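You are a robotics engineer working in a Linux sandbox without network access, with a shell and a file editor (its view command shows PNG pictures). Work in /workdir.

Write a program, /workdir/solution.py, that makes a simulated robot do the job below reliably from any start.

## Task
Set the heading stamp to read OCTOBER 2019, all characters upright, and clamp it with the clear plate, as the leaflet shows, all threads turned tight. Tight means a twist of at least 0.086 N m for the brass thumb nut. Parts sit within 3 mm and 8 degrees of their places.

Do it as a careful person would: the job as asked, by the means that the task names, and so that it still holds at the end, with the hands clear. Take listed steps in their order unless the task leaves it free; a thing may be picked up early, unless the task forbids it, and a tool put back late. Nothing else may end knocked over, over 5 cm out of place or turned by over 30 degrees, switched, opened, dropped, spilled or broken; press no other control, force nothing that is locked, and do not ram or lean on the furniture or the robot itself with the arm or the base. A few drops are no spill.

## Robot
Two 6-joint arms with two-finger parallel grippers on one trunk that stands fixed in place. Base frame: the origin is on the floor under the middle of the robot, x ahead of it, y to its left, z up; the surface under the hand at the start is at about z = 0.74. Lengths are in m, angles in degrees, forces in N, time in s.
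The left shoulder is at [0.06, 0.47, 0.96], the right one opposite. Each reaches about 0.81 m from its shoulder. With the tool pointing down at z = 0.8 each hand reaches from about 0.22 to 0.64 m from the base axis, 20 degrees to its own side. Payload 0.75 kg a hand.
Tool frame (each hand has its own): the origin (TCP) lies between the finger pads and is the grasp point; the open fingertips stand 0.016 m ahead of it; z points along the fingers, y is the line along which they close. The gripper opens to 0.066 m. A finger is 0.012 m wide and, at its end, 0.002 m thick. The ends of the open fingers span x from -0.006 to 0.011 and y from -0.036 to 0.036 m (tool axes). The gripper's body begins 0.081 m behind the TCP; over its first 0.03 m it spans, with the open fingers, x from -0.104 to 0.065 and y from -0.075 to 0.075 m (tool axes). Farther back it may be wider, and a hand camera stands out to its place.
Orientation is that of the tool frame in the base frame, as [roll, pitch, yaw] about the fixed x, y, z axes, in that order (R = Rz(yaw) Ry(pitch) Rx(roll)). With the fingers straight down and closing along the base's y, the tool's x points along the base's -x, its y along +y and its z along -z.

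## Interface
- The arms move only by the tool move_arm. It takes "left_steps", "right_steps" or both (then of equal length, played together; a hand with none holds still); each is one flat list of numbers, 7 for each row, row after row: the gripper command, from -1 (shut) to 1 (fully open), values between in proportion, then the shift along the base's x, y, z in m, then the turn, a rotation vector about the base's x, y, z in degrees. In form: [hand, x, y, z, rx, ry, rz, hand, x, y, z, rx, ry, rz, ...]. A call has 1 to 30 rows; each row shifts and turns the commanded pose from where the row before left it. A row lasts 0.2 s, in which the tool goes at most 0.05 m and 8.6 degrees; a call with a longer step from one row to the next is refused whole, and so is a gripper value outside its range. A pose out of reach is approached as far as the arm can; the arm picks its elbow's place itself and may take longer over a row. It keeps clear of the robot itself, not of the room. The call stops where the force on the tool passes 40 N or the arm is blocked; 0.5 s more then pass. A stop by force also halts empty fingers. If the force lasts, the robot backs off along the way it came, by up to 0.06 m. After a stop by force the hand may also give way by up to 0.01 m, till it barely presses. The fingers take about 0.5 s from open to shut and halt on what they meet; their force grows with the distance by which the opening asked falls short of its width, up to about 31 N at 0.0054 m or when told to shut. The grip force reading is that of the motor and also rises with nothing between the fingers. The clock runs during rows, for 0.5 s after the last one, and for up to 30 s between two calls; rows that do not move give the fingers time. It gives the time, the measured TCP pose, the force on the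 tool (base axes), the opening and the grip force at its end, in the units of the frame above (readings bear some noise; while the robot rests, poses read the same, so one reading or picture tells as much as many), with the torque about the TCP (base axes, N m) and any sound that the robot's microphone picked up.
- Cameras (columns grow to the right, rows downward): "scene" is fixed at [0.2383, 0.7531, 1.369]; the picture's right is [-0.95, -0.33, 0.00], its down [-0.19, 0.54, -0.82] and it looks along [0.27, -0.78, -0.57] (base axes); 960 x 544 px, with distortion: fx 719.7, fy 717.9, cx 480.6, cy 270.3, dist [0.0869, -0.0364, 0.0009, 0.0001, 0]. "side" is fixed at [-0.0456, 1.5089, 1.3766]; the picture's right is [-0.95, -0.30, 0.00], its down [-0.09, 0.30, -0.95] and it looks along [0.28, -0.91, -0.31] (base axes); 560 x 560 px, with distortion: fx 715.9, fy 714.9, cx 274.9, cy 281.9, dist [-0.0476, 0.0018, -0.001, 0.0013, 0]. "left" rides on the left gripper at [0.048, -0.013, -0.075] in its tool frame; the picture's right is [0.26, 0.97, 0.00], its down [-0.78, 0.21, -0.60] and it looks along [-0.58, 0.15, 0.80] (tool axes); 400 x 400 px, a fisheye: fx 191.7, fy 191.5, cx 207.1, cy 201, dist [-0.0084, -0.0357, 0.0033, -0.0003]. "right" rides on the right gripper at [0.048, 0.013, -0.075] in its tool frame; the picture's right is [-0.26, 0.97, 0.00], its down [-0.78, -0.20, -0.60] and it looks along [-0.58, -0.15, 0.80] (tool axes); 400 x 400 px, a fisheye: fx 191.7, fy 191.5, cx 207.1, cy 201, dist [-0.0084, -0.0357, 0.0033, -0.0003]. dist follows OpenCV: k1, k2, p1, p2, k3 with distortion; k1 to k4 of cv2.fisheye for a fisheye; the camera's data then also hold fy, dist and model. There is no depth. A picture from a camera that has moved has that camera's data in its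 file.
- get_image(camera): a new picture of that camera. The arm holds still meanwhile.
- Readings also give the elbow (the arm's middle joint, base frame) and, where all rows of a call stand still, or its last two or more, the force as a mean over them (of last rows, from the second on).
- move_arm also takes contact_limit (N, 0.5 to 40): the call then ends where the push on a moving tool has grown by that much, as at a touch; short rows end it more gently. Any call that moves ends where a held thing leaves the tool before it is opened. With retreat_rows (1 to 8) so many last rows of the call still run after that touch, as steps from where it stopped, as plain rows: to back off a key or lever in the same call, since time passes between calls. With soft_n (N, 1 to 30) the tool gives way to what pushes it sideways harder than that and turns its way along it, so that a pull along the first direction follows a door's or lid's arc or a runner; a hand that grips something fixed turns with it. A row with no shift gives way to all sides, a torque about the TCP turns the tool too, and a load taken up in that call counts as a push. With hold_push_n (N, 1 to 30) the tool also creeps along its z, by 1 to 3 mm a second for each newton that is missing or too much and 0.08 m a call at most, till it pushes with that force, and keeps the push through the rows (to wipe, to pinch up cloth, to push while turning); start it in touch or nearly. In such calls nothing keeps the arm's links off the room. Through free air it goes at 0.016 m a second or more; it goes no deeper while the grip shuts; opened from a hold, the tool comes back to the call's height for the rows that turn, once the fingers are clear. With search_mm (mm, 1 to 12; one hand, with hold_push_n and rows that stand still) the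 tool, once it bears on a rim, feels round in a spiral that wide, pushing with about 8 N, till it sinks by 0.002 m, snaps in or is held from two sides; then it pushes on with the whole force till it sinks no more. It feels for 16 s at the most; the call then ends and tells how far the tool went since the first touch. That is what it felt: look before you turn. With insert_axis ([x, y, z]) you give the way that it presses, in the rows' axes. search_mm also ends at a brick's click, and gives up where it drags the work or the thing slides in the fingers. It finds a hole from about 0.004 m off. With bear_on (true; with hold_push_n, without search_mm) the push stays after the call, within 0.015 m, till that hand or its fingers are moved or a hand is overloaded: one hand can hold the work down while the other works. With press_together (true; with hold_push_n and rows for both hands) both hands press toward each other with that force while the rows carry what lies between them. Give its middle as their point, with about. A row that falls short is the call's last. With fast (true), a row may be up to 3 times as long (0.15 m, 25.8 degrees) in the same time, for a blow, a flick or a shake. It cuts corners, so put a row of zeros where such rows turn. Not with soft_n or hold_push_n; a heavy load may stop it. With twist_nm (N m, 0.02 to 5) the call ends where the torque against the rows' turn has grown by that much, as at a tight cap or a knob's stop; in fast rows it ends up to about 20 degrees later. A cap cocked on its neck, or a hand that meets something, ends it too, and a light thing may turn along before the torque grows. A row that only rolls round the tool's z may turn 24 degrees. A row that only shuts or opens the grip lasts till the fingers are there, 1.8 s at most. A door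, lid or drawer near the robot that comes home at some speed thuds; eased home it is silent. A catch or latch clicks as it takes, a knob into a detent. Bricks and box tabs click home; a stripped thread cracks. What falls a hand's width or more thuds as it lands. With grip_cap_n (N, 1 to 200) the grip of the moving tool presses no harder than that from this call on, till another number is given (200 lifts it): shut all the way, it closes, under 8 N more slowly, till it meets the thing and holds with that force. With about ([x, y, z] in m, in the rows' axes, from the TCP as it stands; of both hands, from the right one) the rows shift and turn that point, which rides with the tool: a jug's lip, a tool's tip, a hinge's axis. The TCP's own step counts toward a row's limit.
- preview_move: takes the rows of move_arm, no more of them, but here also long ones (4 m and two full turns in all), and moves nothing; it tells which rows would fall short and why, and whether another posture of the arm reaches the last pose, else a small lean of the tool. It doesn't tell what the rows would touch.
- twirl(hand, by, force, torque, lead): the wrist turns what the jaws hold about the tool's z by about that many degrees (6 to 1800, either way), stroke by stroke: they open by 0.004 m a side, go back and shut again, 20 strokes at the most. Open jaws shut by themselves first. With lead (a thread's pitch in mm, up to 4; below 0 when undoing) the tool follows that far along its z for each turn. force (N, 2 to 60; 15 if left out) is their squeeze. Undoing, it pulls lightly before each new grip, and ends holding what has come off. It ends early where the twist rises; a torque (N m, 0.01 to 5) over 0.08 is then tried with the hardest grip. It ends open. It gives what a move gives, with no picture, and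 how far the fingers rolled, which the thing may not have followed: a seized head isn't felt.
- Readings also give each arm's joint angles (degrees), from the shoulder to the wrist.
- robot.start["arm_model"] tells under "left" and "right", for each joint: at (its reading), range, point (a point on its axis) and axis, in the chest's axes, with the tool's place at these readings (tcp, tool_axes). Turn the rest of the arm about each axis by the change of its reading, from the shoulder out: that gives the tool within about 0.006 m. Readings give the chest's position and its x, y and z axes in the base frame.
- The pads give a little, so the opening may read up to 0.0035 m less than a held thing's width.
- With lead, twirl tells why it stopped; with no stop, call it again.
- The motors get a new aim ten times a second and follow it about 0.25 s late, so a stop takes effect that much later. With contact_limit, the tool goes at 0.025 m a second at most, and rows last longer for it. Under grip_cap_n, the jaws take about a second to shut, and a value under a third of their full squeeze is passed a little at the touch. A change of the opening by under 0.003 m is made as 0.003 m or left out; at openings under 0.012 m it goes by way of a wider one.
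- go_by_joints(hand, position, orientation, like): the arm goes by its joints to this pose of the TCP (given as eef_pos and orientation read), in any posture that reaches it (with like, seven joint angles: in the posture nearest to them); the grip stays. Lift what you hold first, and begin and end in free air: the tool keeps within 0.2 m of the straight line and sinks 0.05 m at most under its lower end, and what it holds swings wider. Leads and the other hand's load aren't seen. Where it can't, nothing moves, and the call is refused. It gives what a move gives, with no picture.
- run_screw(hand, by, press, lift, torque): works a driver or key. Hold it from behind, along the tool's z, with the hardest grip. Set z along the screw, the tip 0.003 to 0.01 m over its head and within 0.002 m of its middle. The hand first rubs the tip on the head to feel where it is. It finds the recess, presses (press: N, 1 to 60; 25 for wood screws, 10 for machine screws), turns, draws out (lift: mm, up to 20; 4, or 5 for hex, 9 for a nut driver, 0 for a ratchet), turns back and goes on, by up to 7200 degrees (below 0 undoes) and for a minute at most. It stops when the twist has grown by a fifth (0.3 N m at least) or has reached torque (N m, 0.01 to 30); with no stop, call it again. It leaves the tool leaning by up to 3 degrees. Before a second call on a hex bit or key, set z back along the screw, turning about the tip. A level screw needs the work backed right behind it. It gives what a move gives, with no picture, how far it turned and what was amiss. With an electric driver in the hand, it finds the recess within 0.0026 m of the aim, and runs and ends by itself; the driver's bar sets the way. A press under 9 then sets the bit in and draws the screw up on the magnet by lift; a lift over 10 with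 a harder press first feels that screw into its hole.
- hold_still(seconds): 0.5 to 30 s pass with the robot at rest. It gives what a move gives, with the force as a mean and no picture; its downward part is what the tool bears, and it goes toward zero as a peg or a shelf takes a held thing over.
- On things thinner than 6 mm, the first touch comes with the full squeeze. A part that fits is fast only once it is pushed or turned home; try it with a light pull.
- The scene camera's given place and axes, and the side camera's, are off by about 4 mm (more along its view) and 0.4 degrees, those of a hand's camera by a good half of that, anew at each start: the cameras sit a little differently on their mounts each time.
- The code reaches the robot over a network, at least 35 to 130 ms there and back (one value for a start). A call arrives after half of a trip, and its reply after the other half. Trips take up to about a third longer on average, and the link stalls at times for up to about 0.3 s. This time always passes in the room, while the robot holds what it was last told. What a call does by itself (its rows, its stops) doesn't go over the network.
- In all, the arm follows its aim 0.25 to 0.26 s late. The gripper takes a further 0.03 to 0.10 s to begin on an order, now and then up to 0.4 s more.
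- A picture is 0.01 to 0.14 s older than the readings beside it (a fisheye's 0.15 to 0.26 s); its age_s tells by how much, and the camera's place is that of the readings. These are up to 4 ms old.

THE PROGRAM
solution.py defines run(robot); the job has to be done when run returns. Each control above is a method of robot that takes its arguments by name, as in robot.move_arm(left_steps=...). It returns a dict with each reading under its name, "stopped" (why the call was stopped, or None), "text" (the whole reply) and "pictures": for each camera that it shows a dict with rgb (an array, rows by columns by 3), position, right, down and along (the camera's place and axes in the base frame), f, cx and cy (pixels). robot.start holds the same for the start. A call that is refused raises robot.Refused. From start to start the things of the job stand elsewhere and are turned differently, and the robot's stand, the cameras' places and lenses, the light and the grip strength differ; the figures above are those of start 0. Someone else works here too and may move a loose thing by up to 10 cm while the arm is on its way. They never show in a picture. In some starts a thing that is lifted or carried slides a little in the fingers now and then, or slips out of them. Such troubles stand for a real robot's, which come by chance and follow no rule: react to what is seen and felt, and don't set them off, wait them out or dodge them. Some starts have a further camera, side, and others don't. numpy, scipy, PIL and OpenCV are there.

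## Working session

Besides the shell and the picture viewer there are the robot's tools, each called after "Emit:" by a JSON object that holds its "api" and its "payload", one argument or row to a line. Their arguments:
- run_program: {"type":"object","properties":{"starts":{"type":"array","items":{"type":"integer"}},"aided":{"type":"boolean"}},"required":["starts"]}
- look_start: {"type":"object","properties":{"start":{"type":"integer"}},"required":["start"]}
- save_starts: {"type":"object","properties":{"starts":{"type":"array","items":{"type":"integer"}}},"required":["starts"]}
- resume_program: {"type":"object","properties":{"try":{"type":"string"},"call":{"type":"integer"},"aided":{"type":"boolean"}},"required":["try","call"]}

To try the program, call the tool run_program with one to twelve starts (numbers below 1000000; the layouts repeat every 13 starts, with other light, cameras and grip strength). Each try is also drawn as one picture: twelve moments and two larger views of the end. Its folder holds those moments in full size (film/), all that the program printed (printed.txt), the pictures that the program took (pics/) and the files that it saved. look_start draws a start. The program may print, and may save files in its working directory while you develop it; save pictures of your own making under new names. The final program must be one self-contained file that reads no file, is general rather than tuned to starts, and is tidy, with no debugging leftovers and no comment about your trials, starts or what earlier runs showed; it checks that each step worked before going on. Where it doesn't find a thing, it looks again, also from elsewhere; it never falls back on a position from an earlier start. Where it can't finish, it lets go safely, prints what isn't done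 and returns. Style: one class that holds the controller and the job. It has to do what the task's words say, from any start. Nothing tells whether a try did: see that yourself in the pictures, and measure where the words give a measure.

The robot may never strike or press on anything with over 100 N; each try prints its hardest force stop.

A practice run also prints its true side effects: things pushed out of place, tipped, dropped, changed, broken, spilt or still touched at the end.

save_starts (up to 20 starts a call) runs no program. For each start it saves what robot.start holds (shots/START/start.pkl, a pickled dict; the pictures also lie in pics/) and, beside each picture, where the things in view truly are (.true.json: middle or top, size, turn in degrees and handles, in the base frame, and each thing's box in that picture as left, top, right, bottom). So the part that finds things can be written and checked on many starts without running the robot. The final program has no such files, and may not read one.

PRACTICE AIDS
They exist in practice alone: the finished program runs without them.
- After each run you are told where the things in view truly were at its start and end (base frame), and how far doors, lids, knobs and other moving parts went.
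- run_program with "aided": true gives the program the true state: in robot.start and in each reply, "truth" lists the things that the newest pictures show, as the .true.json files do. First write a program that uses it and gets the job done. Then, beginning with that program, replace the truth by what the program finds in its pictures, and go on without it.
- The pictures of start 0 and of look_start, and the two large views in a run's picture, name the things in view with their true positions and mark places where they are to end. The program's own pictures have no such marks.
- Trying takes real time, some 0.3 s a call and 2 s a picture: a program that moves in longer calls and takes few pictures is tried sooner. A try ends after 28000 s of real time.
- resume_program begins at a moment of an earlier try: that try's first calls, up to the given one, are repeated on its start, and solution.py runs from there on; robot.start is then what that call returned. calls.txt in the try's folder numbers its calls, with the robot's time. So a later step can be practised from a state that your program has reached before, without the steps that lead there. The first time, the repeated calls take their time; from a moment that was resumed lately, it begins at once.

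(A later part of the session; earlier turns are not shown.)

```bash
cd /workdir && cat src/e_hand.py src/m_motion.py
```

```text
# ---------------------------------------------------------------- the hand and its grips

CAMERA_AT = np.array([0.048, 0.0, -0.075])
PAD = np.array([0.003, 0.0, 0.011])  # the point between the pads where things are held


def box_points(box, step):
    """Points on the faces of a box."""
    axes = [np.linspace(low, high, int((high - low) / step) + 2) for low, high in np.transpose(box)]
    points = np.stack(np.meshgrid(*axes), -1).reshape(-1, 3)
    return points[np.any((points == box[0]) | (points == box[1]), 1)]


HAND_BODY = np.vstack([box_points(np.array(box), 0.016) for box in (
    ((-0.035, -0.078, -0.115), (0.035, 0.078, -0.055)), ((0.03, -0.04, -0.11), (0.068, 0.04, -0.072)),
    ((-0.128, -0.035, -0.14), (-0.03, 0.035, -0.088)), ((-0.045, -0.045, -0.24), (0.045, 0.045, -0.14)))])
FRAME_BODY = box_points(np.array(BODIES["frame"][0]) + [[0, 0, 0.002], [0, 0, 0.01]], 0.008)


def hand_points(opening):
    back, across, out, side = np.meshgrid(np.r_[0:0.03:0.004, 0.035:0.07:0.008], np.linspace(0, 1, 4), (0, 1), (-1, 1))
    x = TIP_X - 0.0051 - 0.33 * back + across * (0.0102 + 0.54 * back)
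    fingers = np.stack([x, side * (opening / 2 + out * (0.002 + 0.41 * back)), TIP_Z - back], -1)
    return np.vstack([fingers.reshape(-1, 3), HAND_BODY])


def grip_at(point, heading, lean):
    """The tool's pose in a thing's axes when the pads hold it at this point."""
    axes = pointing(heading, lean)
    return pose(point - axes @ PAD, axes)


def final_grips(kind):
    """The grips in which a thing is mounted: a nut from straight above, the others also with the hand leaning."""
    if kind == "nut":
        return [grip_at(-0.005 * UP, heading, 0) for heading in deg(np.arange(0, 360, 30))]
    depth, first = (0.011, np.pi / 2) if kind == "plate" else (0.008, 0)
    return [grip_at(-depth * UP, first + turn, lean) for turn in (0, np.pi) for lean in deg(np.arange(0, 37, 4))]


def turning_grips(kind, tilt):
    """The grips in which a thing can be turned a quarter nearer to upright; the hand leans far before and after."""
    point, lean = ([-0.0015, 0, -0.013], 55) if kind == "peg" else ([-0.0012, 0, -0.001 - 0.004 * tilt], 52.5)
    lean = deg(lean + 90 * (tilt - 1))
    return [grip_at(point, 0, lean), grip_at(point, np.pi, -lean + deg(15))]


def carrying_grips(thing):
    """(cost, grip) of the grips in which a thing can be brought to another place on the table.

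    Grips that miss a peg's faces or take only its top cost more; they serve at the end of the reach.
    """
    headings, leans, tilt = deg(np.arange(0, 360, 7.5)), deg(np.r_[-30:0:10, 0:56:5]), tilt_of(thing.pose)
    if tilt:
        table = inverse(resting(thing.kind, (0, 0), 0, tilt))
        grips = [(0, table @ grip_at((TABLE + 0.0095) * UP, heading, lean))
                 for heading in headings[::2 if thing.kind == "peg" else 12] for lean in leans]
    else:
        depth = {"peg": 0.011, "nut": 0.006, "plate": 0.009}[thing.kind]
        grips = [(cost, grip_at(about(2, heading) @ point, heading, lean)) for heading in headings for lean in leans
                 for cost, point in [(0, -depth * UP)] + [(0.25, [-0.003, 0, -0.006])] * int(lean > deg(32))]
    return [(cost + 2 * askew(thing.kind, grip), grip) for cost, grip in grips]


def grip_width(kind, grip):
    return np.abs(grip[:3, 1]) @ np.ptp(BODIES["peg"][0], axis=0) if kind == "peg" else 2 * BODIES[kind][0][1][0]


def askew(kind, grip):
    """By what angle a grip misses a peg's faces."""
    return np.arccos(min(1, np.abs(grip[:3, 1]).max())) * (kind == "peg")


def lean_of(tool):
    return np.arccos(np.clip(-tool[2, 2], -1, 1))


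def drawn_back(tool, distance):
    return tool @ pose([0, 0, -distance])


def raised(place, height):
    return shifted(place, height * UP)


# ---------------------------------------------------------------- the robot at work

WORDS = "OCTOBER2019"
SAFE_LEVEL = TABLE + STUD_HEIGHT + 0.012
RUN_UP = deg([0.8, 2, -1.5, -2, -2, 2])  # joint travel before an exact move
STILL = np.zeros(6)
ANY_SIDE = (0, 0.9, -0.9, 2.5, -2.5)  # turns of the wrist for a look
EASY_REACH = 0.582  # from a shoulder, with the fingers straight down
STROKE, SHORT_STROKE, THREAD, LEAD_IN = deg(300), deg(45), 0.001, 0.003
SEATED, TIGHT = 0.06, 0.095  # twists at which a stroke ends
SEAT = STUD_HEIGHT - LEDGE - PEG_HEIGHT - SHEET  # how deep a nut goes onto its stud
RUN_DOWN = 2 * np.pi * ((SEAT - LEAD_IN) / THREAD - 0.3)  # both nuts go this far first, lest one lever the plate up


class Setback(Exception):
    """A step has not worked."""


class StampSetter:
    """Drives the two arms and does the job."""

    def __init__(self, robot):
        self.robot, self.reply = robot, None
        self.stand = make_thing("stand", np.eye(4), [((-0.3, -0.7, 0), (0.165, 0.7, 0.84))])
        self.things, self.frame, self.old_tracks, self.sweeps = [], None, [], 0
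        self.mounted, self.tries = [], collections.Counter()
        self.proofread, self.plate_seen, self.approved = False, False, False
        self.plate_twists = itertools.cycle(deg([0, 0, 0.8, -0.8]))
        self.nut_slides = [[], []]  # for each stud, which way nuts have slid off it
        self.missing, self.lost_at = None, None  # the kind of part that is being sought, and where it was last
        self.arms = [SimpleNamespace(
            name=hand, shoulder=robot.start["arm_model"][hand]["point"][1] + np.round(robot.start["chest position"], 3),
            model=np.zeros(len(MODEL_SPREAD)), fingers=None, opening=FULL_OPENING,
            held=None, grip=None, parked=False, in_step=False) for hand in HANDS]
        self.take_readings(robot.start)
        for arm in self.arms:
            arm.command, arm.sag = arm.q, USUAL_SAG

    # ------------------------------------------------------------ moving

    def take_readings(self, reply):
        for arm in self.arms:
            axes = Rotation.from_euler("xyz", reply[arm.name + "_orientation"], degrees=True).as_matrix()
            arm.q = backward(arm.shoulder, pose(reply[arm.name + "_eef_pos"], axes))[0]
            arm.width = reply[arm.name + "_gripper_width"]
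        self.reply = reply
        return reply

    @staticmethod
    def tool(arm):
        return tool_at(arm, arm.q)

    @staticmethod
    def joints_for(arm, tool):
        return backward(arm.shoulder + arm.model[6:9], tool)[0] - arm.model[:6]

    @staticmethod
    def reaches(arm, tool, spare=0.0):
        q, distance = backward(arm.shoulder + arm.model[6:9], tool)
        return distance < WRIST_REACH - spare and np.all((JOINT_LOW < q - arm.model[:6]) & (q - arm.model[:6] < JOINT_HIGH))

    def clearance(self, tools, points, but=()):
        """How near points that ride on the tool come to the things around; below zero if they meet the table."""
        points = np.vstack([apply(tool, points) for tool in tools])
        if points[:, 2].min() < TABLE:
            return points[:, 2].min() - TABLE
        low = points[points[:, 2] < SAFE_LEVEL + 0.02]
        gaps = [0.03]
        for thing in self.things + [self.stand]:
            near = points if thing.kind in ("leaflet", "stand") else low[norm(low[:, :2] - thing.pose[:2, 3]) < 0.15]
            if len(near) and thing not in but:
                gaps.append(distance_to(thing, near).min())
        return min(gaps)

    @staticmethod
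    def load_points(arm):
        """The hand and what it holds, in the tool's axes."""
        if arm.held is None:
            return hand_points(arm.opening)
        held = np.vstack([box_points(box, 0.02) for box in arm.held.boxes])
        return np.vstack([hand_points(arm.width), apply(inverse(arm.grip), held)])

    @staticmethod
    def grip_command(arm):
        return float(np.clip(2 * arm.opening / FULL_OPENING - 1, -1, 1))

    def send(self, arm, rows, **options):
        """Runs rows on one arm; tells whether they were stopped, which leaves its command unknown."""
        steps = [float(value) for row in rows for value in (self.grip_command(arm), *row)]
        arm.parked = False
        if self.take_readings(self.robot.move_arm(**{arm.name + "_steps": steps}, **options))["stopped"]:
            arm.command, arm.in_step = arm.q, False
        return bool(self.reply["stopped"])

    def get_in_step(self, arm):
        """Tells the arm a whole pose, so that the command which the rows add to is known exactly."""
        arm.sag = np.clip(arm.sag, USUAL_SAG - deg(0.5), USUAL_SAG + deg(0.5))
        tool = forward(arm.shoulder, arm.q + arm.sag)
        try:
            self.take_readings(self.robot.go_by_joints(
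                hand=arm.name, position=tool[:3, 3].tolist(), like=list(self.reply[arm.name + "_joint angles"]),
                orientation=Rotation.from_matrix(tool[:3, :3]).as_euler("xyz", degrees=True).tolist()))
        except self.robot.Refused:
            print("   no sync")  #DBG
            return
        arm.command, arm.in_step = backward(arm.shoulder, tool)[0], not self.reply["stopped"]

    @staticmethod
    def rows_to(arm, command):
        before, after = forward(arm.shoulder, arm.command), forward(arm.shoulder, command)
        shift, turn = after[:3, 3] - before[:3, 3], spin_of(after[:3, :3] @ before[:3, :3].T)
        count = int(max(norm(shift) / 0.045, norm(turn) / deg(8.4))) + 1
        arm.command = command
        return [np.r_[shift, np.degrees(turn)] / count] * count

    def follow(self, arm, path, rest=0, free=False, **options):
        """Runs through joint readings; each joint is aimed ahead by its sag and by what its friction swallows.

        After a move through free air, the friction's share is known and gives the sag anew;
        an unusual sag means that the arm's own command has drifted from the one noted here.
        """
        anchor, lead = arm.q, np.clip(arm.command - arm.sag - arm.q, -STICKING_LEAD, STICKING_LEAD)
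        run, rows = np.zeros(6), []
        for q in path:
            step = q - anchor
            moves, sign = np.abs(step) > deg(0.07), np.sign(step)
            lead = np.where(moves, sign * np.clip(sign * lead, SLIDING_LEAD, STICKING_LEAD), lead)
            run = np.where(moves, np.where(run * step > 0, run, 0) + step, run)
            anchor = np.where(moves, q, anchor)
            rows += self.rows_to(arm, q + lead + arm.sag)
        rows += [STILL] * rest
        for first in range(0, len(rows), 30):
            if self.send(arm, rows[first:first + 30], **options):
                raise Setback(f"the {arm.name} arm has stopped: {self.reply['stopped']}")
        if free:
            lead = np.where(np.abs(run) > 0.7 * np.abs(RUN_UP), np.sign(run) * SLIDING_LEAD, lead)
            arm.sag = np.clip(arm.command - arm.q - lead, -MOST_SAG, MOST_SAG)
            arm.in_step &= np.abs(arm.sag - USUAL_SAG).max() < deg(1.3)

    def line(self, arm, q_from, goal, stride):
        """Joint readings along a straight line; the wrist turns the way its joints allow."""
        q_to, start = self.joints_for(arm, goal), tool_at(arm, q_from)
        turn = max(np.abs(q_to - q_from)[3:].max(), norm(spin_of(goal[:3, :3] @ start[:3, :3].T)))
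        count = int(max(norm(goal[:3, 3] - start[:3, 3]) / stride, turn / deg(7.5))) + 1
        path = []
        for share in np.arange(1, count + 1) / count:
            q = q_from + share * (q_to - q_from)
            tool = pose(start[:3, 3] + share * (goal[:3, 3] - start[:3, 3]), tool_at(arm, q)[:3, :3])
            straight = self.joints_for(arm, tool)
            path.append(straight if self.reaches(arm, tool, -0.003) and abs(straight[5] - q[5]) < 1 else q)
        return path

    def path_through(self, arm, goals, stride=0.04, start=None):
        path = [arm.q if start is None else start]
        for goal in goals:
            path += self.line(arm, path[-1], goal, stride)
        return path[1:]

    def move(self, arm, *goals, stride=0.04, **options):
        self.follow(arm, self.path_through(arm, goals, stride), **options)

    def above(self, arm, tool, level, points):
        """A pose within reach over the tool's in which no point of the hand lies under the level."""
        tool = shifted(tool, UP * max(0, level - apply(tool, points)[:, 2].min()))
        while not self.reaches(arm, tool, -0.003) and norm(tool[:2, 3] - arm.shoulder[:2]) > 0.5:
            tool = shifted(tool, 0.002 * unit((arm.shoulder - tool[:3, 3]) * [1, 1, 0]))
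        return tool

    def travel(self, arm, goal, rest=0):
        """Up, across on a way that is clear, and down; the other arm makes room first."""
        for other in self.arms:
            if other is not arm and not other.parked:
                self.park(other)
        self.cross(arm, goal, rest)

    def cross(self, arm, goal, rest=0):
        points, routes = self.load_points(arm), []
        hangs_askew = arm.held and arm.held.astray
        level = SAFE_LEVEL + (0.03 if hangs_askew else 0.018 if self.mounted else 0)
        if not arm.in_step:
            self.move(arm, self.above(arm, self.tool(arm), level, points), stride=0.02)
            self.get_in_step(arm)
        for inward, rise in itertools.product((0, 0.07, 0.15), (0, 0.04, 0.1)):
            ends = [self.above(arm, tool, level + rise, points) for tool in (self.tool(arm), goal)]
            pulled = [shifted(end, inward * unit((arm.shoulder - end[:3, 3]) * [1, 1, 0])) for end in ends if inward]
            lift = self.path_through(arm, ends[:1], 0.02)
            across = self.path_through(arm, pulled + ends[1:], start=lift[-1])
            tools = [tool_at(arm, q) for q in across]
            lowest = min(apply(tool, points)[:, 2].min() for tool in tools) - level + 0.018
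            routes.append((min(self.clearance(tools[:-1] or tools, points), lowest), lift + across))
            if routes[-1][0] > 0.01:
                break
        path = max(routes, key=lambda route: route[0])[1]
        down = self.path_through(arm, [goal], 0.02, path[-1])
        self.follow(arm, path + path[-1:] * (len(down) > 1) + down, rest, free=True)

    def park(self, arm):
        self.cross(arm, pose([0.33, 0.95 * arm.shoulder[1], 0.98], pointing(0)))
        arm.parked = True

    def glide(self, arm, gate, *goals, rest=1, back=drawn_back):
        """Comes in to the gate, and without a halt on to the goals.

        Joints at rest break loose in jumps, so all of them take a run-up.
        A glide to the gate alone makes the next one exact.
        """
        q = self.joints_for(arm, gate)
        run = q - self.joints_for(arm, back(gate, 0.025))
        run = np.where(np.abs(run) > deg(0.2), np.sign(run), np.sign(RUN_UP)) * np.maximum(np.abs(run), np.abs(RUN_UP))
        path = [q - run * share for share in (1, 1, 0.8, 0.6, 0.4, 0.2, 0)]
        self.follow(arm, path + self.path_through(arm, goals, 0.005, q), rest, free=not goals)

    def hover(self, arm, tool, back=drawn_back):
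        self.travel(arm, back(tool, 0.02))
        self.glide(arm, tool, rest=3, back=back)

    def feel_down(self, arm, force, width):
        """Lets the held thing feel round for its hole and pushes it in; a search that runs out leaves the arm strained."""
        if not self.send(arm, [STILL] * 3, hold_push_n=force, search_mm=width, insert_axis=[0, 0, -1]):
            arm.command, arm.in_step = arm.q, False
            before = self.tool(arm)  #DBG
            self.get_in_step(arm)
            print("   relaxed", np.round((self.tool(arm) - before)[:3, 3] * 1e3, 1), self.reply[arm.name + "_wrist_force"])  #DBG

    def set_opening(self, arm, opening):
        arm.opening = opening
        self.send(arm, [STILL])
```

```bash
cd /workdir && cat src/n_world.py
```

```text
    # ------------------------------------------------------------ looking

    def look_pose(self, arm, target, distance, turns):
        """A tool pose from which the hand camera looks down on the target, clear of the fingers."""
        options, points = [], self.load_points(arm)
        for lean, turn in itertools.product(deg(np.arange(0, 56, 5)), turns):
            axes = pointing(bearing(target - arm.shoulder), lean) @ about(2, turn)
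            sight = axes @ unit(np.array([-0.18, 0, 1]))
            tool = pose(target - sight * distance - axes @ CAMERA_AT, axes)
            if self.reaches(arm, tool):
                options.append((np.arccos(-sight[2]) + 0.1 * abs(turn), tool))
        for _, tool in sorted(options, key=lambda option: option[0]):
            if self.clearance([tool], points) > 0.012:
                return tool
        return None

    def nearest_arm(self, point):
        return min(self.arms, key=lambda arm: norm(arm.shoulder[:2] - point[:2]))

    def shoot(self, arm):
        view = make_view(self.robot.get_image(camera=arm.name)["pictures"][arm.name])
        if arm.fingers:
            hide_hand(view, mount_of(arm), arm.width)
        if arm.held:
            hide(view, apply(inverse(arm.grip @ mount_of(arm)), corners_of(arm.held.boxes[0] + [[-0.0025], [0.0025]])), 1)
        return SimpleNamespace(arm=arm, q=arm.q, view=view)

    def shoot_from(self, arm, tool):
        arm.opening = FULL_OPENING if arm.held is None else 0.0
        self.travel(arm, tool, rest=3)
        return self.shoot(arm)

    def shoot_at(self, arm, point, distance, turns):
        for farther in (0, 0.03, 0.06):
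            tool = self.look_pose(arm, point, distance + farther, turns)
            if tool is not None:
                return self.shoot_from(arm, tool)
        return None

    @staticmethod
    def camera(shot):
        return tool_at(shot.arm, shot.q) @ mount_of(shot.arm)

    def sweep(self):
        """Takes pictures of the whole table, each time from other places."""
        offset, self.sweeps = (0, 0.05, -0.05)[self.sweeps % 3], self.sweeps + 1
        for arm, ys in zip(self.arms, ((0.33, 0.18, 0.03), (-0.47, -0.32, -0.17, -0.02))):
            for row, y in enumerate(ys):
                for k, x in enumerate((0.3, 0.42, 0.54, 0.65)[::1 - 2 * (row % 2)]):
                    target = np.array([x - offset / 2, y + offset, TABLE + 0.03])
                    tool = self.look_pose(arm, target, 0.19, [0.45 * ((row + k) % 3 - 1)])
                    if tool is not None:
                        yield self.shoot_from(arm, tool)

    def fit_fingers(self, shots):
        """Finds where each camera sits on its hand from the open fingers, which stay put in all its pictures."""
        for arm in self.arms:
            own = [shot for shot in shots if shot.arm is arm]
            view = SimpleNamespace(**vars(own[0].view))
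            view.rgb = np.float32(np.percentile([shot.view.rgb for shot in own], 70, axis=0))
            told = inverse(view.pose) @ forward(arm.shoulder, own[0].q)
            arm.fingers = fit_outline(view, told, finger_marks(), dark_edge, [0.004] * 6, (9, 5, 3, 2))
            for shot in own:
                hide_hand(shot.view, mount_of(arm), FULL_OPENING)

    def survey(self):
        """Finds all things and, from the labels, how the arms differ from their readings."""
        shots = list(self.sweep())
        self.fit_fingers(shots)
        labels = [(shot, readings) for shot in shots for readings in find_labels(shot.view, self.camera(shot))]
        labels.sort(key=lambda label: norm(label[1][0].pose[:3, 3]))
        for shot, readings in labels:
            self.note_label(shot, readings, 0.04)
        self.recalibrate(0.003)
        self.things = find_furniture([(shot.view, self.camera(shot)) for shot in shots])
        for shot, readings in labels:
            self.note_label(shot, readings)
        self.recalibrate()
        self.frame_by_edges(shots, anywhere=True)
        for shot in shots:
            self.note_loose(shot)

    def recalibrate(self, level_spread=0.0003):
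        pegs = [peg for peg in self.things if peg.sightings and self.pocket_of(peg) is None]
        tracks = self.old_tracks + [(peg.pose[2, 3], peg.sightings) for peg in pegs]
        if tracks:
            places = calibrate(self.arms, [track for _, track in tracks], [level for level, _ in tracks], level_spread)
            for peg, place in zip(pegs, places[len(self.old_tracks):]):
                peg.pose[:2, 3] = place[:2, 3]

    def loose(self, kind):
        return [thing for thing in self.things if thing.kind == kind and thing not in self.mounted]

    def forget(self, thing):
        """Takes a thing out of the picture of the table; what was seen of it still serves the calibration."""
        if len(thing.sightings) > 1 and self.pocket_of(thing) is None:
            self.old_tracks.append((thing.pose[2, 3], thing.sightings))
        thing.sightings = []
        self.things = [other for other in self.things if other is not thing]

    def note_label(self, shot, readings, same_glyph_within=0.012):
        camera, label = self.camera(shot), readings[0]
        seen, distance = camera @ label.pose, norm(label.pose[:3, 3])
        racked = any(distance_to(rack, [*seen[:2, 3], TABLE + 0.01]) < 0 for rack in self.things if rack.kind == "rack")
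        framed = self.frame is not None and distance_to(self.frame, [*seen[:2, 3], TABLE + 0.01]) < 0
        level = TABLE + PEG_HEIGHT + RACK_FLOOR * racked + LEDGE * framed + SHEET * self.fallen_on_plate("peg", seen[:3, 3])
        if (racked or framed) and distance < 0.16 and seen[2, 3] > ON_TOP - 0.004:
            level = ON_TOP
        place = standing(on_level(camera, label.pose[:3, 3], level), yaw_of(seen), level)
        near = [(gap, peg) for peg in self.things if peg.glyph and (gap := norm(peg.pose[:2, 3] - place[:2, 3]))
                < (same_glyph_within if peg.glyph == label.glyph else 0.012)]
        gap, peg = min(near, key=lambda item: item[0]) if near else (0, None)
        if peg is None:
            peg = make_thing("peg", place, votes={})
        elif distance < 0.16 and same_glyph_within < 0.02 and (
                gap > 0.004 or abs(wrap(yaw_of(place) - yaw_of(peg.pose), np.pi / 2)) > deg(8)):
            self.forget(peg)
            peg = make_thing("peg", place, votes={})
        if peg not in self.things:
            self.things.append(peg)
        peg.sightings = peg.sightings + [(shot.arm, shot.q, label.pose)]
        self.vote(peg, camera, readings, place if distance < max(0.16, peg.distance) else peg.pose)
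        peg.distance, peg.shot = min(distance, peg.distance), shot

    @staticmethod
    def vote(peg, camera, readings, place):
        """Adds a picture's say on a peg's glyph and on which way is up; votes count quarter turns from its pose."""
        def quarters(yaw):
            return round((yaw - yaw_of(peg.pose)) / (np.pi / 2)) % 4

        weight = (0.15 / norm(readings[0].pose[:3, 3])) ** 5 * max(0.04, readings[0].score - 0.8) ** 2
        scores = {(reading.glyph, quarters(yaw_of(camera @ reading.pose))): (reading.score + reading.whole) / 2
                  for reading in readings[::-1]}
        for key, score in scores.items():
            peg.votes[key] = peg.votes.get(key, 0) + weight * max(0, score - max(scores.values()) + 0.1)
        peg.glyph, turn = max(peg.votes, key=peg.votes.get)
        peg.votes = {(glyph, (quarter - turn) % 4): vote for (glyph, quarter), vote in peg.votes.items()}
        peg.pose = place @ pose([0, 0, 0], about(2, (turn - quarters(yaw_of(place))) * np.pi / 2))

    def loose_in(self, shot):
        """The parts that a picture shows, but for standing pegs; strays count while a part is missing."""
        camera = self.camera(shot)
        fixed = [thing for thing in self.things if thing.glyph or thing.kind not in FACES or thing in self.mounted]
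        parts = find_loose(shot.view, camera, fixed)
        if self.missing:
            known = [thing for thing in self.things if thing in fixed or thing.kind != self.missing]
            view = without(shot.view, camera, [thing for thing in self.mounted if thing.kind == "nut"])
            parts += [stray for stray in find_astray(view, camera, known, self.missing) if not any(
                tilt_of(part.pose) == tilt_of(stray.pose) and distance_to(part, middle_of(stray)) < 0.005 for part in parts)]
        for part in parts:
            sight = camera[:3, 3] - middle_of(part)
            if middle_of(part)[2] < TABLE + 0.012 and self.fallen_on_plate(part.kind, middle_of(part)):
                part.pose = shifted(part.pose, sight * SHEET / sight[2])
        return parts

    def fallen_on_plate(self, kind, point):
        """Whether a missing part that shows at this point rests on the sheet of the loose plate."""
        return kind == self.missing != "plate" and any(
            distance_to(plate, [*point[:2], TABLE + SHEET / 2]) < 0 for plate in self.loose("plate"))

    def note_loose(self, shot):
        for found in self.loose_in(shot):
            found.distance, found.shot = norm(found.pose[:3, 3] - self.camera(shot)[:3, 3]) + 0.1 * (not found.sure), shot
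            same = [thing for thing in self.loose(found.kind) if not thing.glyph
                    and norm((middle_of(thing) - middle_of(found))[:2]) < (0.05 if found.kind == "plate" else 0.016)]
            if not same:
                self.things.append(found)
            elif found.distance < max(0.18, same[0].distance):
                if found.astray and tilt_of(found.pose) == tilt_of(same[0].pose):
                    found.pose = lined_up(found, same[0].pose)
                vars(same[0]).update(vars(found))
            else:
                same[0].shot = shot
            if self.missing: print("   loose", found.kind, found.astray, found.sure, tilt_of(found.pose), np.round(middle_of(found), 3), round(np.degrees(bearing(found.pose[:3, 2]))), round(found.distance, 2), bool(same))  #DBG

    def note(self, shot):
        """Brings what is known of the table up to date with a picture."""
        labels = find_labels(shot.view, self.camera(shot))
        self.frame_by_labels(shot, labels)
        for readings in labels:
            self.note_label(shot, readings)
        self.note_loose(shot)
        return shot

    def look(self, arm):
        return self.note(self.shoot(arm))

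    def look_at(self, arm, point, distance=0.14, turns=ANY_SIDE):
        shot = self.shoot_at(arm, point, distance, turns)
        return shot and self.note(shot)

    def confirm(self, thing):
        """Takes a close look at a thing, if need be from several sides; forgets it if it is not there."""
        point = middle_of(thing) if tilt_of(thing.pose) else thing.pose[:3, 3]
        for turns in (ANY_SIDE, (1.6, 2.6), (-1.6, -2.6)):
            shot = self.look_at(self.nearest_arm(point), point, turns=turns)
            if thing not in self.things:
                return False
            if shot and thing.shot is shot and thing.sure:
                return True
        self.forget(thing)
        self.lost_at = point
        return False

    # ------------------------------------------------------------ the frame

    def pocket_pose(self, k):
        return self.frame.pose @ pose(POCKETS[k] + (PEG_HEIGHT + LEDGE) * UP)

    def pocket_of(self, thing):
        if self.frame is None or not thing.glyph or thing.pose[2, 3] > ON_TOP - 0.004:
            return None
        gaps = norm((apply(self.frame.pose, POCKETS) - thing.pose[:3, 3])[:, :2])
        return int(np.argmin(gaps)) if gaps.min() < 0.007 else None

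    def is_set(self, peg):
        k = self.pocket_of(peg)
        return k is not None and peg.glyph == WORDS[k] and abs(wrap(yaw_of(peg.pose) - yaw_of(self.frame.pose))) < deg(10)

    def riders(self):
        """The things that move along with the frame."""
        return [thing for thing in self.things if thing is not self.frame and thing.kind in ("peg", "plate", "nut")
                and np.all(np.abs(apply(inverse(self.frame.pose), thing.pose[:3, 3])[:2]) < [0.098, 0.033])]

    def put_frame(self, place):
        if self.frame is None:
            self.frame = make_thing("frame", place)
            self.things.append(self.frame)
        print("   frame", np.round((inverse(self.frame.pose) @ place)[:2, 3] * 1e3, 1), round(np.degrees(wrap(yaw_of(place) - yaw_of(self.frame.pose))), 2))  #DBG
        self.plate_seen &= norm(apply(place, POCKETS) - apply(self.frame.pose, POCKETS)).max() < 0.01
        for thing in self.riders():
            thing.pose = place @ inverse(self.frame.pose) @ thing.pose
        self.frame.pose = place

    def frame_by_labels(self, shot, labels):
        """Corrects the frame's pose from the pegs set in it; tells whether enough of them show."""
        camera, filled = self.camera(shot), [self.pocket_of(peg) for peg in self.things if self.is_set(peg)]
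        pairs = [(POCKETS[k], on_level(camera, label.pose[:3, 3], TABLE + LEDGE + PEG_HEIGHT), yaw_of(camera @ label.pose))
                 for label, *_ in labels for k in filled if WORDS[k] == label.glyph]
        agreeing = [[(pocket, seen) for pocket, seen, _ in pairs
                     if norm(about(2, yaw) @ (pocket - start) - (seen - at)) < 0.005] for start, at, yaw in pairs]
        if max(map(len, agreeing), default=0) < 3:
            return False
        pockets, seen = np.array(max(agreeing, key=len)).transpose(1, 0, 2)
        spokes = [(points - points.mean(0))[:, :2] @ [1, 1j] for points in (pockets @ self.frame.pose[:3, :3].T, seen)]
        turn = np.vdot(*spokes)
        yaw = yaw_of(self.frame.pose) + np.angle(turn + 0.004 * (abs(np.angle(turn)) < deg(1.2)))
        self.put_frame(standing(seen.mean(0) - about(2, yaw) @ pockets.mean(0), yaw))
        return True

    def frame_by_edges(self, shots, anywhere=False):
        """Takes the frame's pose from the best fit of its edges; it takes a better fit to believe that it has moved."""
        fits = []
        for shot in shots:
            camera = self.camera(shot)
            guesses = ([self.frame.pose] if self.frame else []) + (frame_guesses(shot.view, camera) if anywhere else [])
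            if guesses:
                fit = best_frame_fit(without(shot.view, camera, [peg for peg in self.things if peg.glyph]), camera, guesses)
                stayed = self.frame and norm(apply(fit.pose, POCKETS) - apply(self.frame.pose, POCKETS)).max() < 0.006
                if (fit.hits > 40 and fit.score > 0.45) if stayed else (fit.hits > 130 and fit.score > 0.64):
                    fits.append(fit)
        if fits:
            self.put_frame(max(fits, key=merit).pose)
        return bool(fits)

    def check_frame(self, shot, anywhere=False):
        """Corrects the frame's pose from a picture; tells whether it shows there."""
        by_labels = self.frame_by_labels(shot, find_labels(shot.view, self.camera(shot)))
        if by_labels and self.mounted:
            return True
        return self.frame_by_edges([shot], anywhere and not by_labels) or by_labels

    def view_frame(self, arm):
        """Looks at the whole frame from above, if need be all over the table; gives the picture."""
        for distance, turns in ((0.17, (0, 0.9, -0.9)), (0.24, (1.6, -1.6)), (0.3, (0, 0.9, -0.9))):
            shot = self.shoot_at(arm, raised(self.frame.pose, 0.03)[:3, 3], distance, turns)
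            if shot and self.check_frame(shot, anywhere=True):
                return shot
        return self.look_for_frame()

    def look_for_frame(self):
        for shot in self.sweep():
            if self.check_frame(shot, anywhere=True):
                return shot
        raise Setback("the frame can't be found")

    def hover_over_frame(self, arm, goal):
        """Hovers at goal(), which goes with the frame, and makes sure of the frame from there; gives the picture."""
        for _ in range(4):
            tool = goal()
            if not self.reaches(arm, tool, -0.003):
                raise Setback("the frame has moved out of reach")
            self.hover(arm, tool, raised)
            shot = self.shoot(arm)
            if not self.check_frame(shot):
                self.view_frame(arm)
                if norm(goal() - tool).max() < 0.02:
                    self.hover(arm, goal(), raised)
                    return self.shoot(arm)
            elif norm(goal()[:3, 3] - tool[:3, 3]) < 0.005:
                return shot
        raise Setback("the frame doesn't stay put")
```

```bash
cd /workdir && cat src/o_skills.py; cat src/z_dev.py
```

```text
    # ------------------------------------------------------------ planning

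    def strain(self, arm, tool):
        """How awkward a pose is for an arm: by the hand's lean, by stretch and by roll; infinite out of reach."""
        if not (self.reaches(arm, tool) and self.reaches(arm, raised(tool, 0.04), -0.003)):
            return np.inf
        q, reach = backward(arm.shoulder, tool)
        return lean_of(tool) + 15 * max(0, reach - 0.575) + 0.02 * abs(q[5])

    @staticmethod
    def swept(thing, place, grip):
        """Points that the open hand passes on the last of its way to a grip."""
        points = hand_points(grip_width(thing.kind, grip) + 0.01)
        return np.vstack([apply(drawn_back(place @ grip, distance), points) for distance in (0, 0.015, 0.04)])

    def room_for(self, arm, thing, place, grip, but=()):
        """How clear the open hand keeps of other things on its way to this grip, or None if it can't get there."""
        if lean_of(place @ grip) > deg(58) or not self.reaches(arm, place @ grip):
            return None
        gap = self.clearance([np.eye(4)], self.swept(thing, place, grip), [thing, *but])
        return gap if gap > -0.0015 else None

    def ways_to_take(self, thing, options=None, but=()):
        """(cost, arm, grip) of those options in which a thing can be taken where it is, the best first."""
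        options = options or [(cost, arm, grip) for cost, grip in carrying_grips(thing) for arm in self.arms]
        ways = [(cost + self.strain(arm, thing.pose @ grip) + 150 * max(0, 0.006 - gap), arm, grip)
                for cost, arm, grip in options if (gap := self.room_for(arm, thing, thing.pose, grip, but)) is not None]
        return sorted((way for way in ways if way[0] < np.inf), key=lambda way: way[0])

    def ways_to_mount(self, kind, goals):
        """(cost, arm, grip) of the easier ways to bring a kind of thing to one of the goals."""
        ways = [(min(self.strain(arm, goal @ grip) for goal in goals), arm, grip)
                for arm in self.arms for grip in final_grips(kind)]
        best = min(way[0] for way in ways)
        if best == np.inf:
            raise Setback(f"the place of the {kind} is out of reach")
        return sorted((way for way in ways if way[0] < best + 0.25), key=lambda way: way[0])

    def free_spots(self, thing, near):
        """Places on the table with room all round for a thing, those nearest to a point first."""
        spots = flat_grid(0.16, 0.42, 0.02).reshape(-1, 3) + [0.38, 0, TABLE + 0.005]
        others = [other for other in self.things if other is not thing]
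        room = np.min([distance_to(other, spots) for other in others] + [spots[:, 0] - NEAR_EDGE + 0.015], 0)
        spots = spots[room > (0.045 if thing.kind == "plate" else 0.035)]
        return spots[np.argsort(norm(spots[:, :2] - near[:2]))]

    def fits_in(self, thing, place, gap):
        body = np.vstack([box_points(box, 0.02) for box in thing.boxes])
        return self.clearance([raised(place, 0.001)], body, [thing]) > gap and apply(place, body)[:, 0].min() > NEAR_EDGE

    def place_for(self, arm, thing, grip, tilt, spots, useful):
        """The first pose of this tilt on these spots in which an arm can set a thing down, and which is useful."""
        lean = lean_of(resting(thing.kind, (0, 0), 0, tilt) @ grip)
        spots = spots[norm(spots[:, :2] - arm.shoulder[:2]) < WRIST_REACH - 0.012 + WRIST_TO_TCP * np.sin(lean)]
        for spot, yaw in itertools.product(spots[:200], deg(np.arange(0, 360, 30))):
            place = resting(thing.kind, spot, yaw, tilt)
            if (self.reaches(arm, place @ grip, 0.012) and abs(self.joints_for(arm, place @ grip)[3]) < 0.7 and useful(place)
                    and (self.room_for(arm, thing, place, grip) or 0) > 0.008 and self.fits_in(thing, place, 0.012)):
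                return place
        return None

    def stopover(self, thing, near, useful):
        """An arm, a grip and a place on the table to bring a thing to, or None.

        Upright, the place has to be useful. A tipped thing is turned toward upright, or else laid where that can be done;
        so is a stray peg, whose ends are not told apart.
        """
        def good(place):
            return useful(place) if not tilt_of(place) else any(
                self.reaches(arm, place @ grip, 0.04) and (self.room_for(arm, thing, place, grip) or 0) > 0.008
                for arm in self.arms for grip in turning_grips(thing.kind, tilt_of(place)))

        spots, tilt = self.free_spots(thing, near), tilt_of(thing.pose)
        choices = [(tilt, good, self.ways_to_take(thing))]
        if tilt and not (thing.astray and thing.kind == "peg"):
            ways = self.ways_to_take(thing, list(itertools.product([0], self.arms, turning_grips(thing.kind, tilt))))
            choices[:0] = [(tilt - 1, good, ways), (tilt - 1, lambda place: True, ways)]
        for new_tilt, test, ways in choices:
            for _, arm, grip in ways[:10]:
                place = self.place_for(arm, thing, grip, new_tilt, spots, test)
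                if place is not None:
                    return arm, grip, place
        return None

    def loose_parts(self):
        """The things that are yet to be mounted; nothing else may be moved."""
        return [thing for thing in self.things if thing not in self.mounted and (
            thing.kind in ("plate", "nut")
            or thing.kind == "peg" and (thing.glyph or "?") in WORDS + "?" and not self.is_set(thing))]

    def blockers(self, thing):
        """Loose parts that keep the hand from a thing; first those that block the easiest way."""
        parts, ways = [part for part in self.loose_parts() if part is not thing], []
        for cost, _, grip in self.ways_to_take(thing, but=parts):
            points = self.swept(thing, thing.pose, grip)
            blocking = [part for part in parts if distance_to(part, points).min() < 0.002]
            ways.append((cost + 0.5 * len(blocking), blocking))
        return list(dict.fromkeys(part for _, blocking in sorted(ways, key=lambda way: way[0]) for part in blocking))

    # ------------------------------------------------------------ taking and setting down

    def take(self, arm, thing, grip):
        """Looks at a thing once more from just above, and grips it."""
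        planned, hover = thing.pose.copy(), drawn_back(thing.pose @ grip, 0.04)
        look_first = lean_of(hover) > deg(21) or thing.astray
        if look_first and not self.confirm(thing):
            raise Setback(f"the {thing.kind} isn't where it was")
        arm.opening = FULL_OPENING
        self.hover(arm, hover)
        if not look_first and self.look(arm) is not thing.shot and not (thing in self.things and self.confirm(thing)):
            raise Setback(f"the {thing.kind} isn't where it was")
        if tilt_of(thing.pose) != tilt_of(planned):
            raise Setback(f"the {thing.kind} doesn't rest as it seemed to")
        period = np.pi if thing.kind == "plate" else 2 * np.pi
        turn = wrap(yaw_of(thing.pose @ inverse(planned)), period) * (thing.kind != "nut")
        thing.pose = pose(thing.pose[:3, 3], about(2, turn) @ planned[:3, :3])
        room = self.room_for(arm, thing, planned, grip)
        if norm(thing.pose[:3, 3] - planned[:3, 3]) > 0.008 or abs(turn) > deg(10) or room is None:
            raise Setback(f"things have moved around the {thing.kind}")
        if norm(self.tool(arm)[:3, 3] - hover[:3, 3]) > 0.01:
            arm.opening = FULL_OPENING
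            self.hover(arm, hover)
        tool, width = thing.pose @ grip, grip_width(thing.kind, grip)
        wide = arm.opening = width + float(np.clip(2 * room + 0.004, 0.009, 0.016))
        if higher := self.descend(arm, tool, 0.03 * (thing.kind == "plate")):
            thing.pose, thing.astray = raised(thing.pose, higher + 0.006), True
        self.set_opening(arm, 0.0)
        print("   took", arm.name, thing.kind, thing.glyph, "width", arm.width, "lean", round(np.degrees(lean_of(tool))), "room", round(room, 3))  #DBG
        if not 0.012 < arm.width < width + 0.002:
            self.let_go(arm, wide)
            thing.distance = 1.0
            if thing.astray:
                self.forget(thing)
            raise Setback(f"the fingers have missed the {thing.kind}")
        self.forget(thing)
        arm.held, arm.grip = thing, self.squeezed(thing, grip, inverse(thing.pose) @ self.tool(arm))

    @staticmethod
    def squeezed(thing, planned, reached):
        """The grip once the pads have centred a thing and laid its faces to theirs."""
        off = inverse(planned) @ reached
        turn = spin_of(off[:3, :3]) * [0, 1, thing.kind == "plate"]
        return planned @ pose(PAD + (apply(off, PAD) - PAD) * [1, 0, 1], spin(turn)) @ pose(-PAD)

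    def descend(self, arm, tool, slack=0.0):
        """Brings the open fingers to their grip; a part of a near miss is allowed for at the next try.

        They may come to bear on something higher by up to the slack; gives by how much.
        """
        aim = tool
        for _ in range(3):
            self.glide(arm, drawn_back(aim, 0.018), aim)
            miss = apply(self.tool(arm), PAD) - apply(tool, PAD)
            print("   descended", np.round(miss * 1e3, 1))  #DBG
            if norm(miss * [1, 1, 0.8 if miss[2] > 0 else 1]) < 0.003:
                return 0.0
            if 0.006 < miss[2] < slack:
                return miss[2]
            aim = shifted(aim, -0.3 * miss * (norm(miss) < 0.006))
            self.move(arm, drawn_back(tool, 0.03), stride=0.008)
            self.glide(arm, drawn_back(aim, 0.018))
        raise Setback("the fingers don't get down to their grip")

    def let_go(self, arm, opening):
        self.set_opening(arm, opening)
        self.move(arm, drawn_back(self.tool(arm), 0.035), stride=0.008, rest=3)

    def release(self, arm, place):
        thing, arm.held = arm.held, None
        thing.pose, thing.distance = place, 1.0
        self.things.append(thing)
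        self.let_go(arm, arm.width + 0.013)

    def set_down(self, arm, place):
        tool = place @ arm.grip
        self.travel(arm, raised(tool, 0.02))
        self.glide(arm, raised(tool, 0.008), back=raised)
        self.glide(arm, raised(tool, 0.008), raised(tool, -0.0015), back=raised)
        reached = self.tool(arm) @ inverse(arm.grip)
        print("   set down", np.round(place[:2, 3], 3), np.round((reached[:3, 3] - place[:3, 3]) * 1e3, 1))  #DBG
        if arm.held.kind == "peg" and not arm.held.glyph and not tilt_of(place):
            arm.held.glyph, arm.held.votes = "?", {}
        self.release(arm, pose([*reached[:2, 3], place[2, 3]], place[:3, :3]))

    def carry(self, thing, arm, grip, place):
        """Brings a thing to another place on the table, after a look that this is free."""
        self.look_at(arm, np.r_[place[:2, 3], TABLE + 0.02], 0.17)
        if thing not in self.things or not self.fits_in(thing, place, 0.008):
            raise Setback(f"things have moved where the {thing.kind} is to go")
        self.take(arm, thing, grip)
        self.set_down(arm, place)
        if thing.glyph == "?" or thing.astray or tilt_of(place) or askew(thing.kind, grip) > 0.1:
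            self.confirm(thing)

    def move_aside(self, parts, *away_from):
        """Takes the first of these parts that can be had, or one that blocks them, well away from some poses."""
        points = np.array(away_from)[:, :3, 3]
        for _ in range(2):
            for part in parts:
                plan = self.stopover(part, np.r_[0.3, points[0, 1], TABLE],
                                     lambda place: norm(place[:3, 3] - points).min() > 0.19)
                if plan:
                    return self.carry(part, *plan)
            parts = [blocker for part in parts for blocker in self.blockers(part)]
        raise Setback("no way is free for the hand")

    def fetch(self, thing, goals):
        """Takes a thing in a grip in which it can be mounted and gives the arm, or brings it a step nearer to that."""
        def mountable(place):
            return any(self.reaches(arm, place @ grip, 0.01) and (self.room_for(arm, thing, place, grip) or 0) > 0.004
                       for _, arm, grip in mounts[:6])

        mounts, awkward = self.ways_to_mount(thing.kind, goals), thing.astray or tilt_of(thing.pose)
        for _, arm, grip in [] if awkward else self.ways_to_take(thing, mounts)[:1]:
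            self.take(arm, thing, grip)
            return self.empty_hand(arm) if thing.astray else arm
        if not awkward or self.confirm(thing):
            plan = self.stopover(thing, goals[0][:3, 3], mountable)
            if plan:
                self.carry(thing, *plan)
            else:
                self.move_aside(self.blockers(thing), thing.pose)
        return None

    def empty_hand(self, arm):
        """Sets down on the open table what the hand still holds, or notes where it has lost it."""
        thing, here = arm.held, self.tool(arm)[:3, 3]
        self.set_opening(arm, 0.0)
        if arm.width < 0.004:
            arm.held, self.lost_at = None, here
            return
        place = self.place_for(arm, thing, arm.grip, tilt_of(thing.pose), self.free_spots(thing, here), lambda place: True)
        if place is None:
            raise Setback(f"there is no room to set the {thing.kind} down")
        self.set_down(arm, place)
        self.confirm(thing)

    def look_for(self, kind, found):
        """Looks round where a part was last missed, then all over the table, till found() says so."""
        shifts = [] if self.lost_at is None else [(0, 0), (-0.08, 0), (0, 0.09), (0.08, 0), (0, -0.09)]
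        points = [np.r_[self.lost_at[:2] + shift, TABLE + 0.02] for shift in shifts]
        ring = (self.shoot_at(self.nearest_arm(point), point, 0.2, ANY_SIDE) for point in points)
        self.missing = kind
        for shot in filter(None, itertools.chain(ring, self.sweep())):
            self.note(shot)
            for stray in [thing for thing in self.things if thing.astray and thing.shot is shot]:
                self.confirm(stray)
            if found():
                return
        self.lost_at = None
        raise Setback(f"a {kind} can't be found")

    # ------------------------------------------------------------ pegs

    def insert(self, arm, k):
        """Lowers the held peg till its rubber is in the pocket's mouth, and, unless it slides in, lets it feel its way."""
        def goal(height):
            return raised(self.pocket_pose(k), height - LEDGE) @ arm.grip

        def foot():
            return apply(inverse(self.frame.pose) @ self.tool(arm) @ inverse(arm.grip), -PEG_HEIGHT * UP) - POCKETS[k]

        gate, peg = PEG_HEIGHT + 0.007, arm.held
        for lowest, width in ((0.01, 3), (FRAME_HEIGHT - 0.002, 4)):
            self.hover_over_frame(arm, lambda: goal(gate + 0.003))
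            self.glide(arm, goal(gate), goal(lowest), back=raised)
            print("   peck", k, round(np.degrees(lean_of(self.tool(arm)))), np.round(foot() * 1e3, 1), self.reply[arm.name + "_wrist_force"])  #DBG
            if foot()[2] < 0.012:
                self.move(arm, raised(self.tool(arm), -foot()[2]), stride=0.004)
                print("   pushed", np.round(foot() * 1e3, 1), self.reply[arm.name + "_wrist_force"])  #DBG
            if foot()[2] > 0.005:
                self.feel_down(arm, 8, width)
                print("   search", np.round(foot() * 1e3, 1), (self.reply["stopped"] or "")[30:60])  #DBG
            if foot()[2] < 0.009 and norm(foot()[:2]) < 0.005:
                self.release(arm, self.pocket_pose(k))
                if self.look(arm) is not peg.shot and peg in self.things:
                    self.confirm(peg)
                return
        raise Setback("the peg won't go into its pocket")

    def pegs_for(self, glyph):
        """The pegs that may show a glyph: strays, those read so, doubtful ones, then those on their sides."""
        def say(peg):
            return max([0] + [vote for key, vote in peg.votes.items() if key[0] == glyph]) / max([1e-9, *peg.votes.values()])

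        loose = [peg for peg in self.things if peg.kind == "peg" and not self.is_set(peg)]
        read = [peg for peg in loose
                if peg.glyph == glyph or peg.glyph and (not peg.votes or say(peg) > 0.3 and peg.distance > 0.16)]
        read.sort(key=lambda peg: (peg.glyph != glyph, -say(peg), norm(peg.pose[:3, 3] - self.frame.pose[:3, 3])))
        unread = sorted((peg for peg in loose if not peg.glyph), key=lambda peg: not peg.sure)
        return sorted(read + unread, key=lambda peg: not peg.astray)

    def set_peg(self, k):
        def enough():
            return len(self.pegs_for(WORDS[k])) >= sum(not self.pocket_done(j) for j in places)

        places = [j for j, glyph in enumerate(WORDS) if glyph == WORDS[k]]
        for peg in [thing for thing in self.riders() if thing.kind == "peg" and not self.is_set(thing)][:1]:
            self.view_frame(self.nearest_arm(peg.pose[:3, 3]))
            if self.confirm(peg) and not self.is_set(peg):
                self.move_aside([peg], peg.pose)
            return
        if not enough():
            return self.look_for("peg", enough)
        peg = self.pegs_for(WORDS[k])[0]
        if peg.glyph not in (None, WORDS[k]):
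            self.confirm(peg)
        elif arm := self.fetch(peg, [self.pocket_pose(k)]):
            self.insert(arm, k)
            self.recalibrate()

    def read_words(self):
        """Reads all set pegs once more before the plate covers them."""
        middle = raised(self.frame.pose, PEG_HEIGHT)[:3, 3]
        shot = self.look_at(self.nearest_arm(middle), middle, 0.15)
        for peg in [peg for peg in self.things if self.is_set(peg) and peg.shot is not shot]:
            if peg.shot is not shot:
                self.confirm(peg)
        self.proofread = all(map(self.pocket_done, range(len(WORDS))))


import pickle, traceback, builtins, base64, zlib, io
builtins.Thing = Thing; Thing.__module__ = 'builtins'
SNAP = None
class _P(pickle.Pickler):
    def persistent_id(self, o): return 1 if isinstance(o, np.ndarray) and o.size > 100000 else None
class _U(pickle.Unpickler):
    def persistent_load(self, i): return None
class _Counted:
    def __init__(s, r): s.r = r; s.n = 0; s.start = r.start; s.Refused = r.Refused
    def __getattr__(s, name):
        def g(*a, **k):
            s.n += 1; s.last = getattr(s.r, name)(*a, **k)
            odd = [l for l in s.last['text'].split('\n') if name != 'get_image' and l and not l.startswith(('left_', 'right_', 'chest', 'time_s', 'truth', 'left joints allow', 'right joints allow')) and 'sank and bears' not in l and 'since the first touch' not in l and 'torque grew' not in l]
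            if odd: print('   text', name, odd)
            if name == 'go_by_joints': print('   sync')
            return s.last
        return g
def run(robot):
    robot = _Counted(robot); log = []; snaps = {}
    if SNAP:
        s = StampSetter.__new__(StampSetter); robot.n, state = _U(io.BytesIO(zlib.decompress(base64.b64decode(SNAP)))).load()
        s.proofread = True; s.plate_seen = True; s.approved = False; s.plate_twists = itertools.cycle(deg([0, 0, 0.8, -0.8])); s.nut_slides = [[], []]; s.tries = collections.Counter(); vars(s).update(state); s.robot = robot
        for t in s.mounted: t.stops = getattr(t, 'stops', 0); t.seated = getattr(t, 'seated', False)
    else:
        s = StampSetter(robot)
    shoot = s.shoot
    def keep(e):
        with open('log.pkl', 'ab') as f: pickle.dump(e, f)
    globals()['print'] = lambda *a: builtins.print('[%d]' % robot.n, *a, file=open('log.txt', 'a'))
    def logged(arm):
        shot = shoot(arm)
        keep(dict(call=robot.n, hand=arm.name, q=arm.q, view=SimpleNamespace(**{**vars(shot.view), 'rgb': np.uint8(shot.view.rgb)}), truth=robot.last.get('truth'), width=arm.width, grip=arm.grip,
                        held=arm.held and arm.held.kind, glyph=arm.held and arm.held.glyph, tool=s.tool(arm), mount=arm.fingers and mount_of(arm),
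                        things=[(t.kind, t.glyph, t.pose.copy(), t.boxes) for t in s.things]))
        return shot
    s.shoot = logged
    def snap():
        f = io.BytesIO(); _P(f).dump((robot.n, {k: v for k, v in vars(s).items() if k not in ('robot', 'plate_twists') and not callable(v)} | {'reply': {k: v for k, v in s.reply.items() if k != 'pictures'}}))
        snaps[robot.n] = base64.b64encode(zlib.compress(f.getvalue())).decode()
    for name in ('slide_frame', 'set_peg', 'set_plate', 'start_nut', 'run_down', 'tighten'):
        def wrapf(f):
            def g(*a):
                snap(); return f(*a)
            return g
        if hasattr(s, name): setattr(s, name, wrapf(getattr(s, name)))
    try:
        globals().get('experiment', StampSetter.run)(s)
    except Exception:
        print(traceback.format_exc())
    snap()
    import resource; print('peak MB', resource.getrusage(resource.RUSAGE_SELF).ru_maxrss // 1024, 'cpu', round(resource.getrusage(resource.RUSAGE_SELF).ru_utime))
    pickle.dump(snaps, open('snaps.pkl', 'wb'))
```

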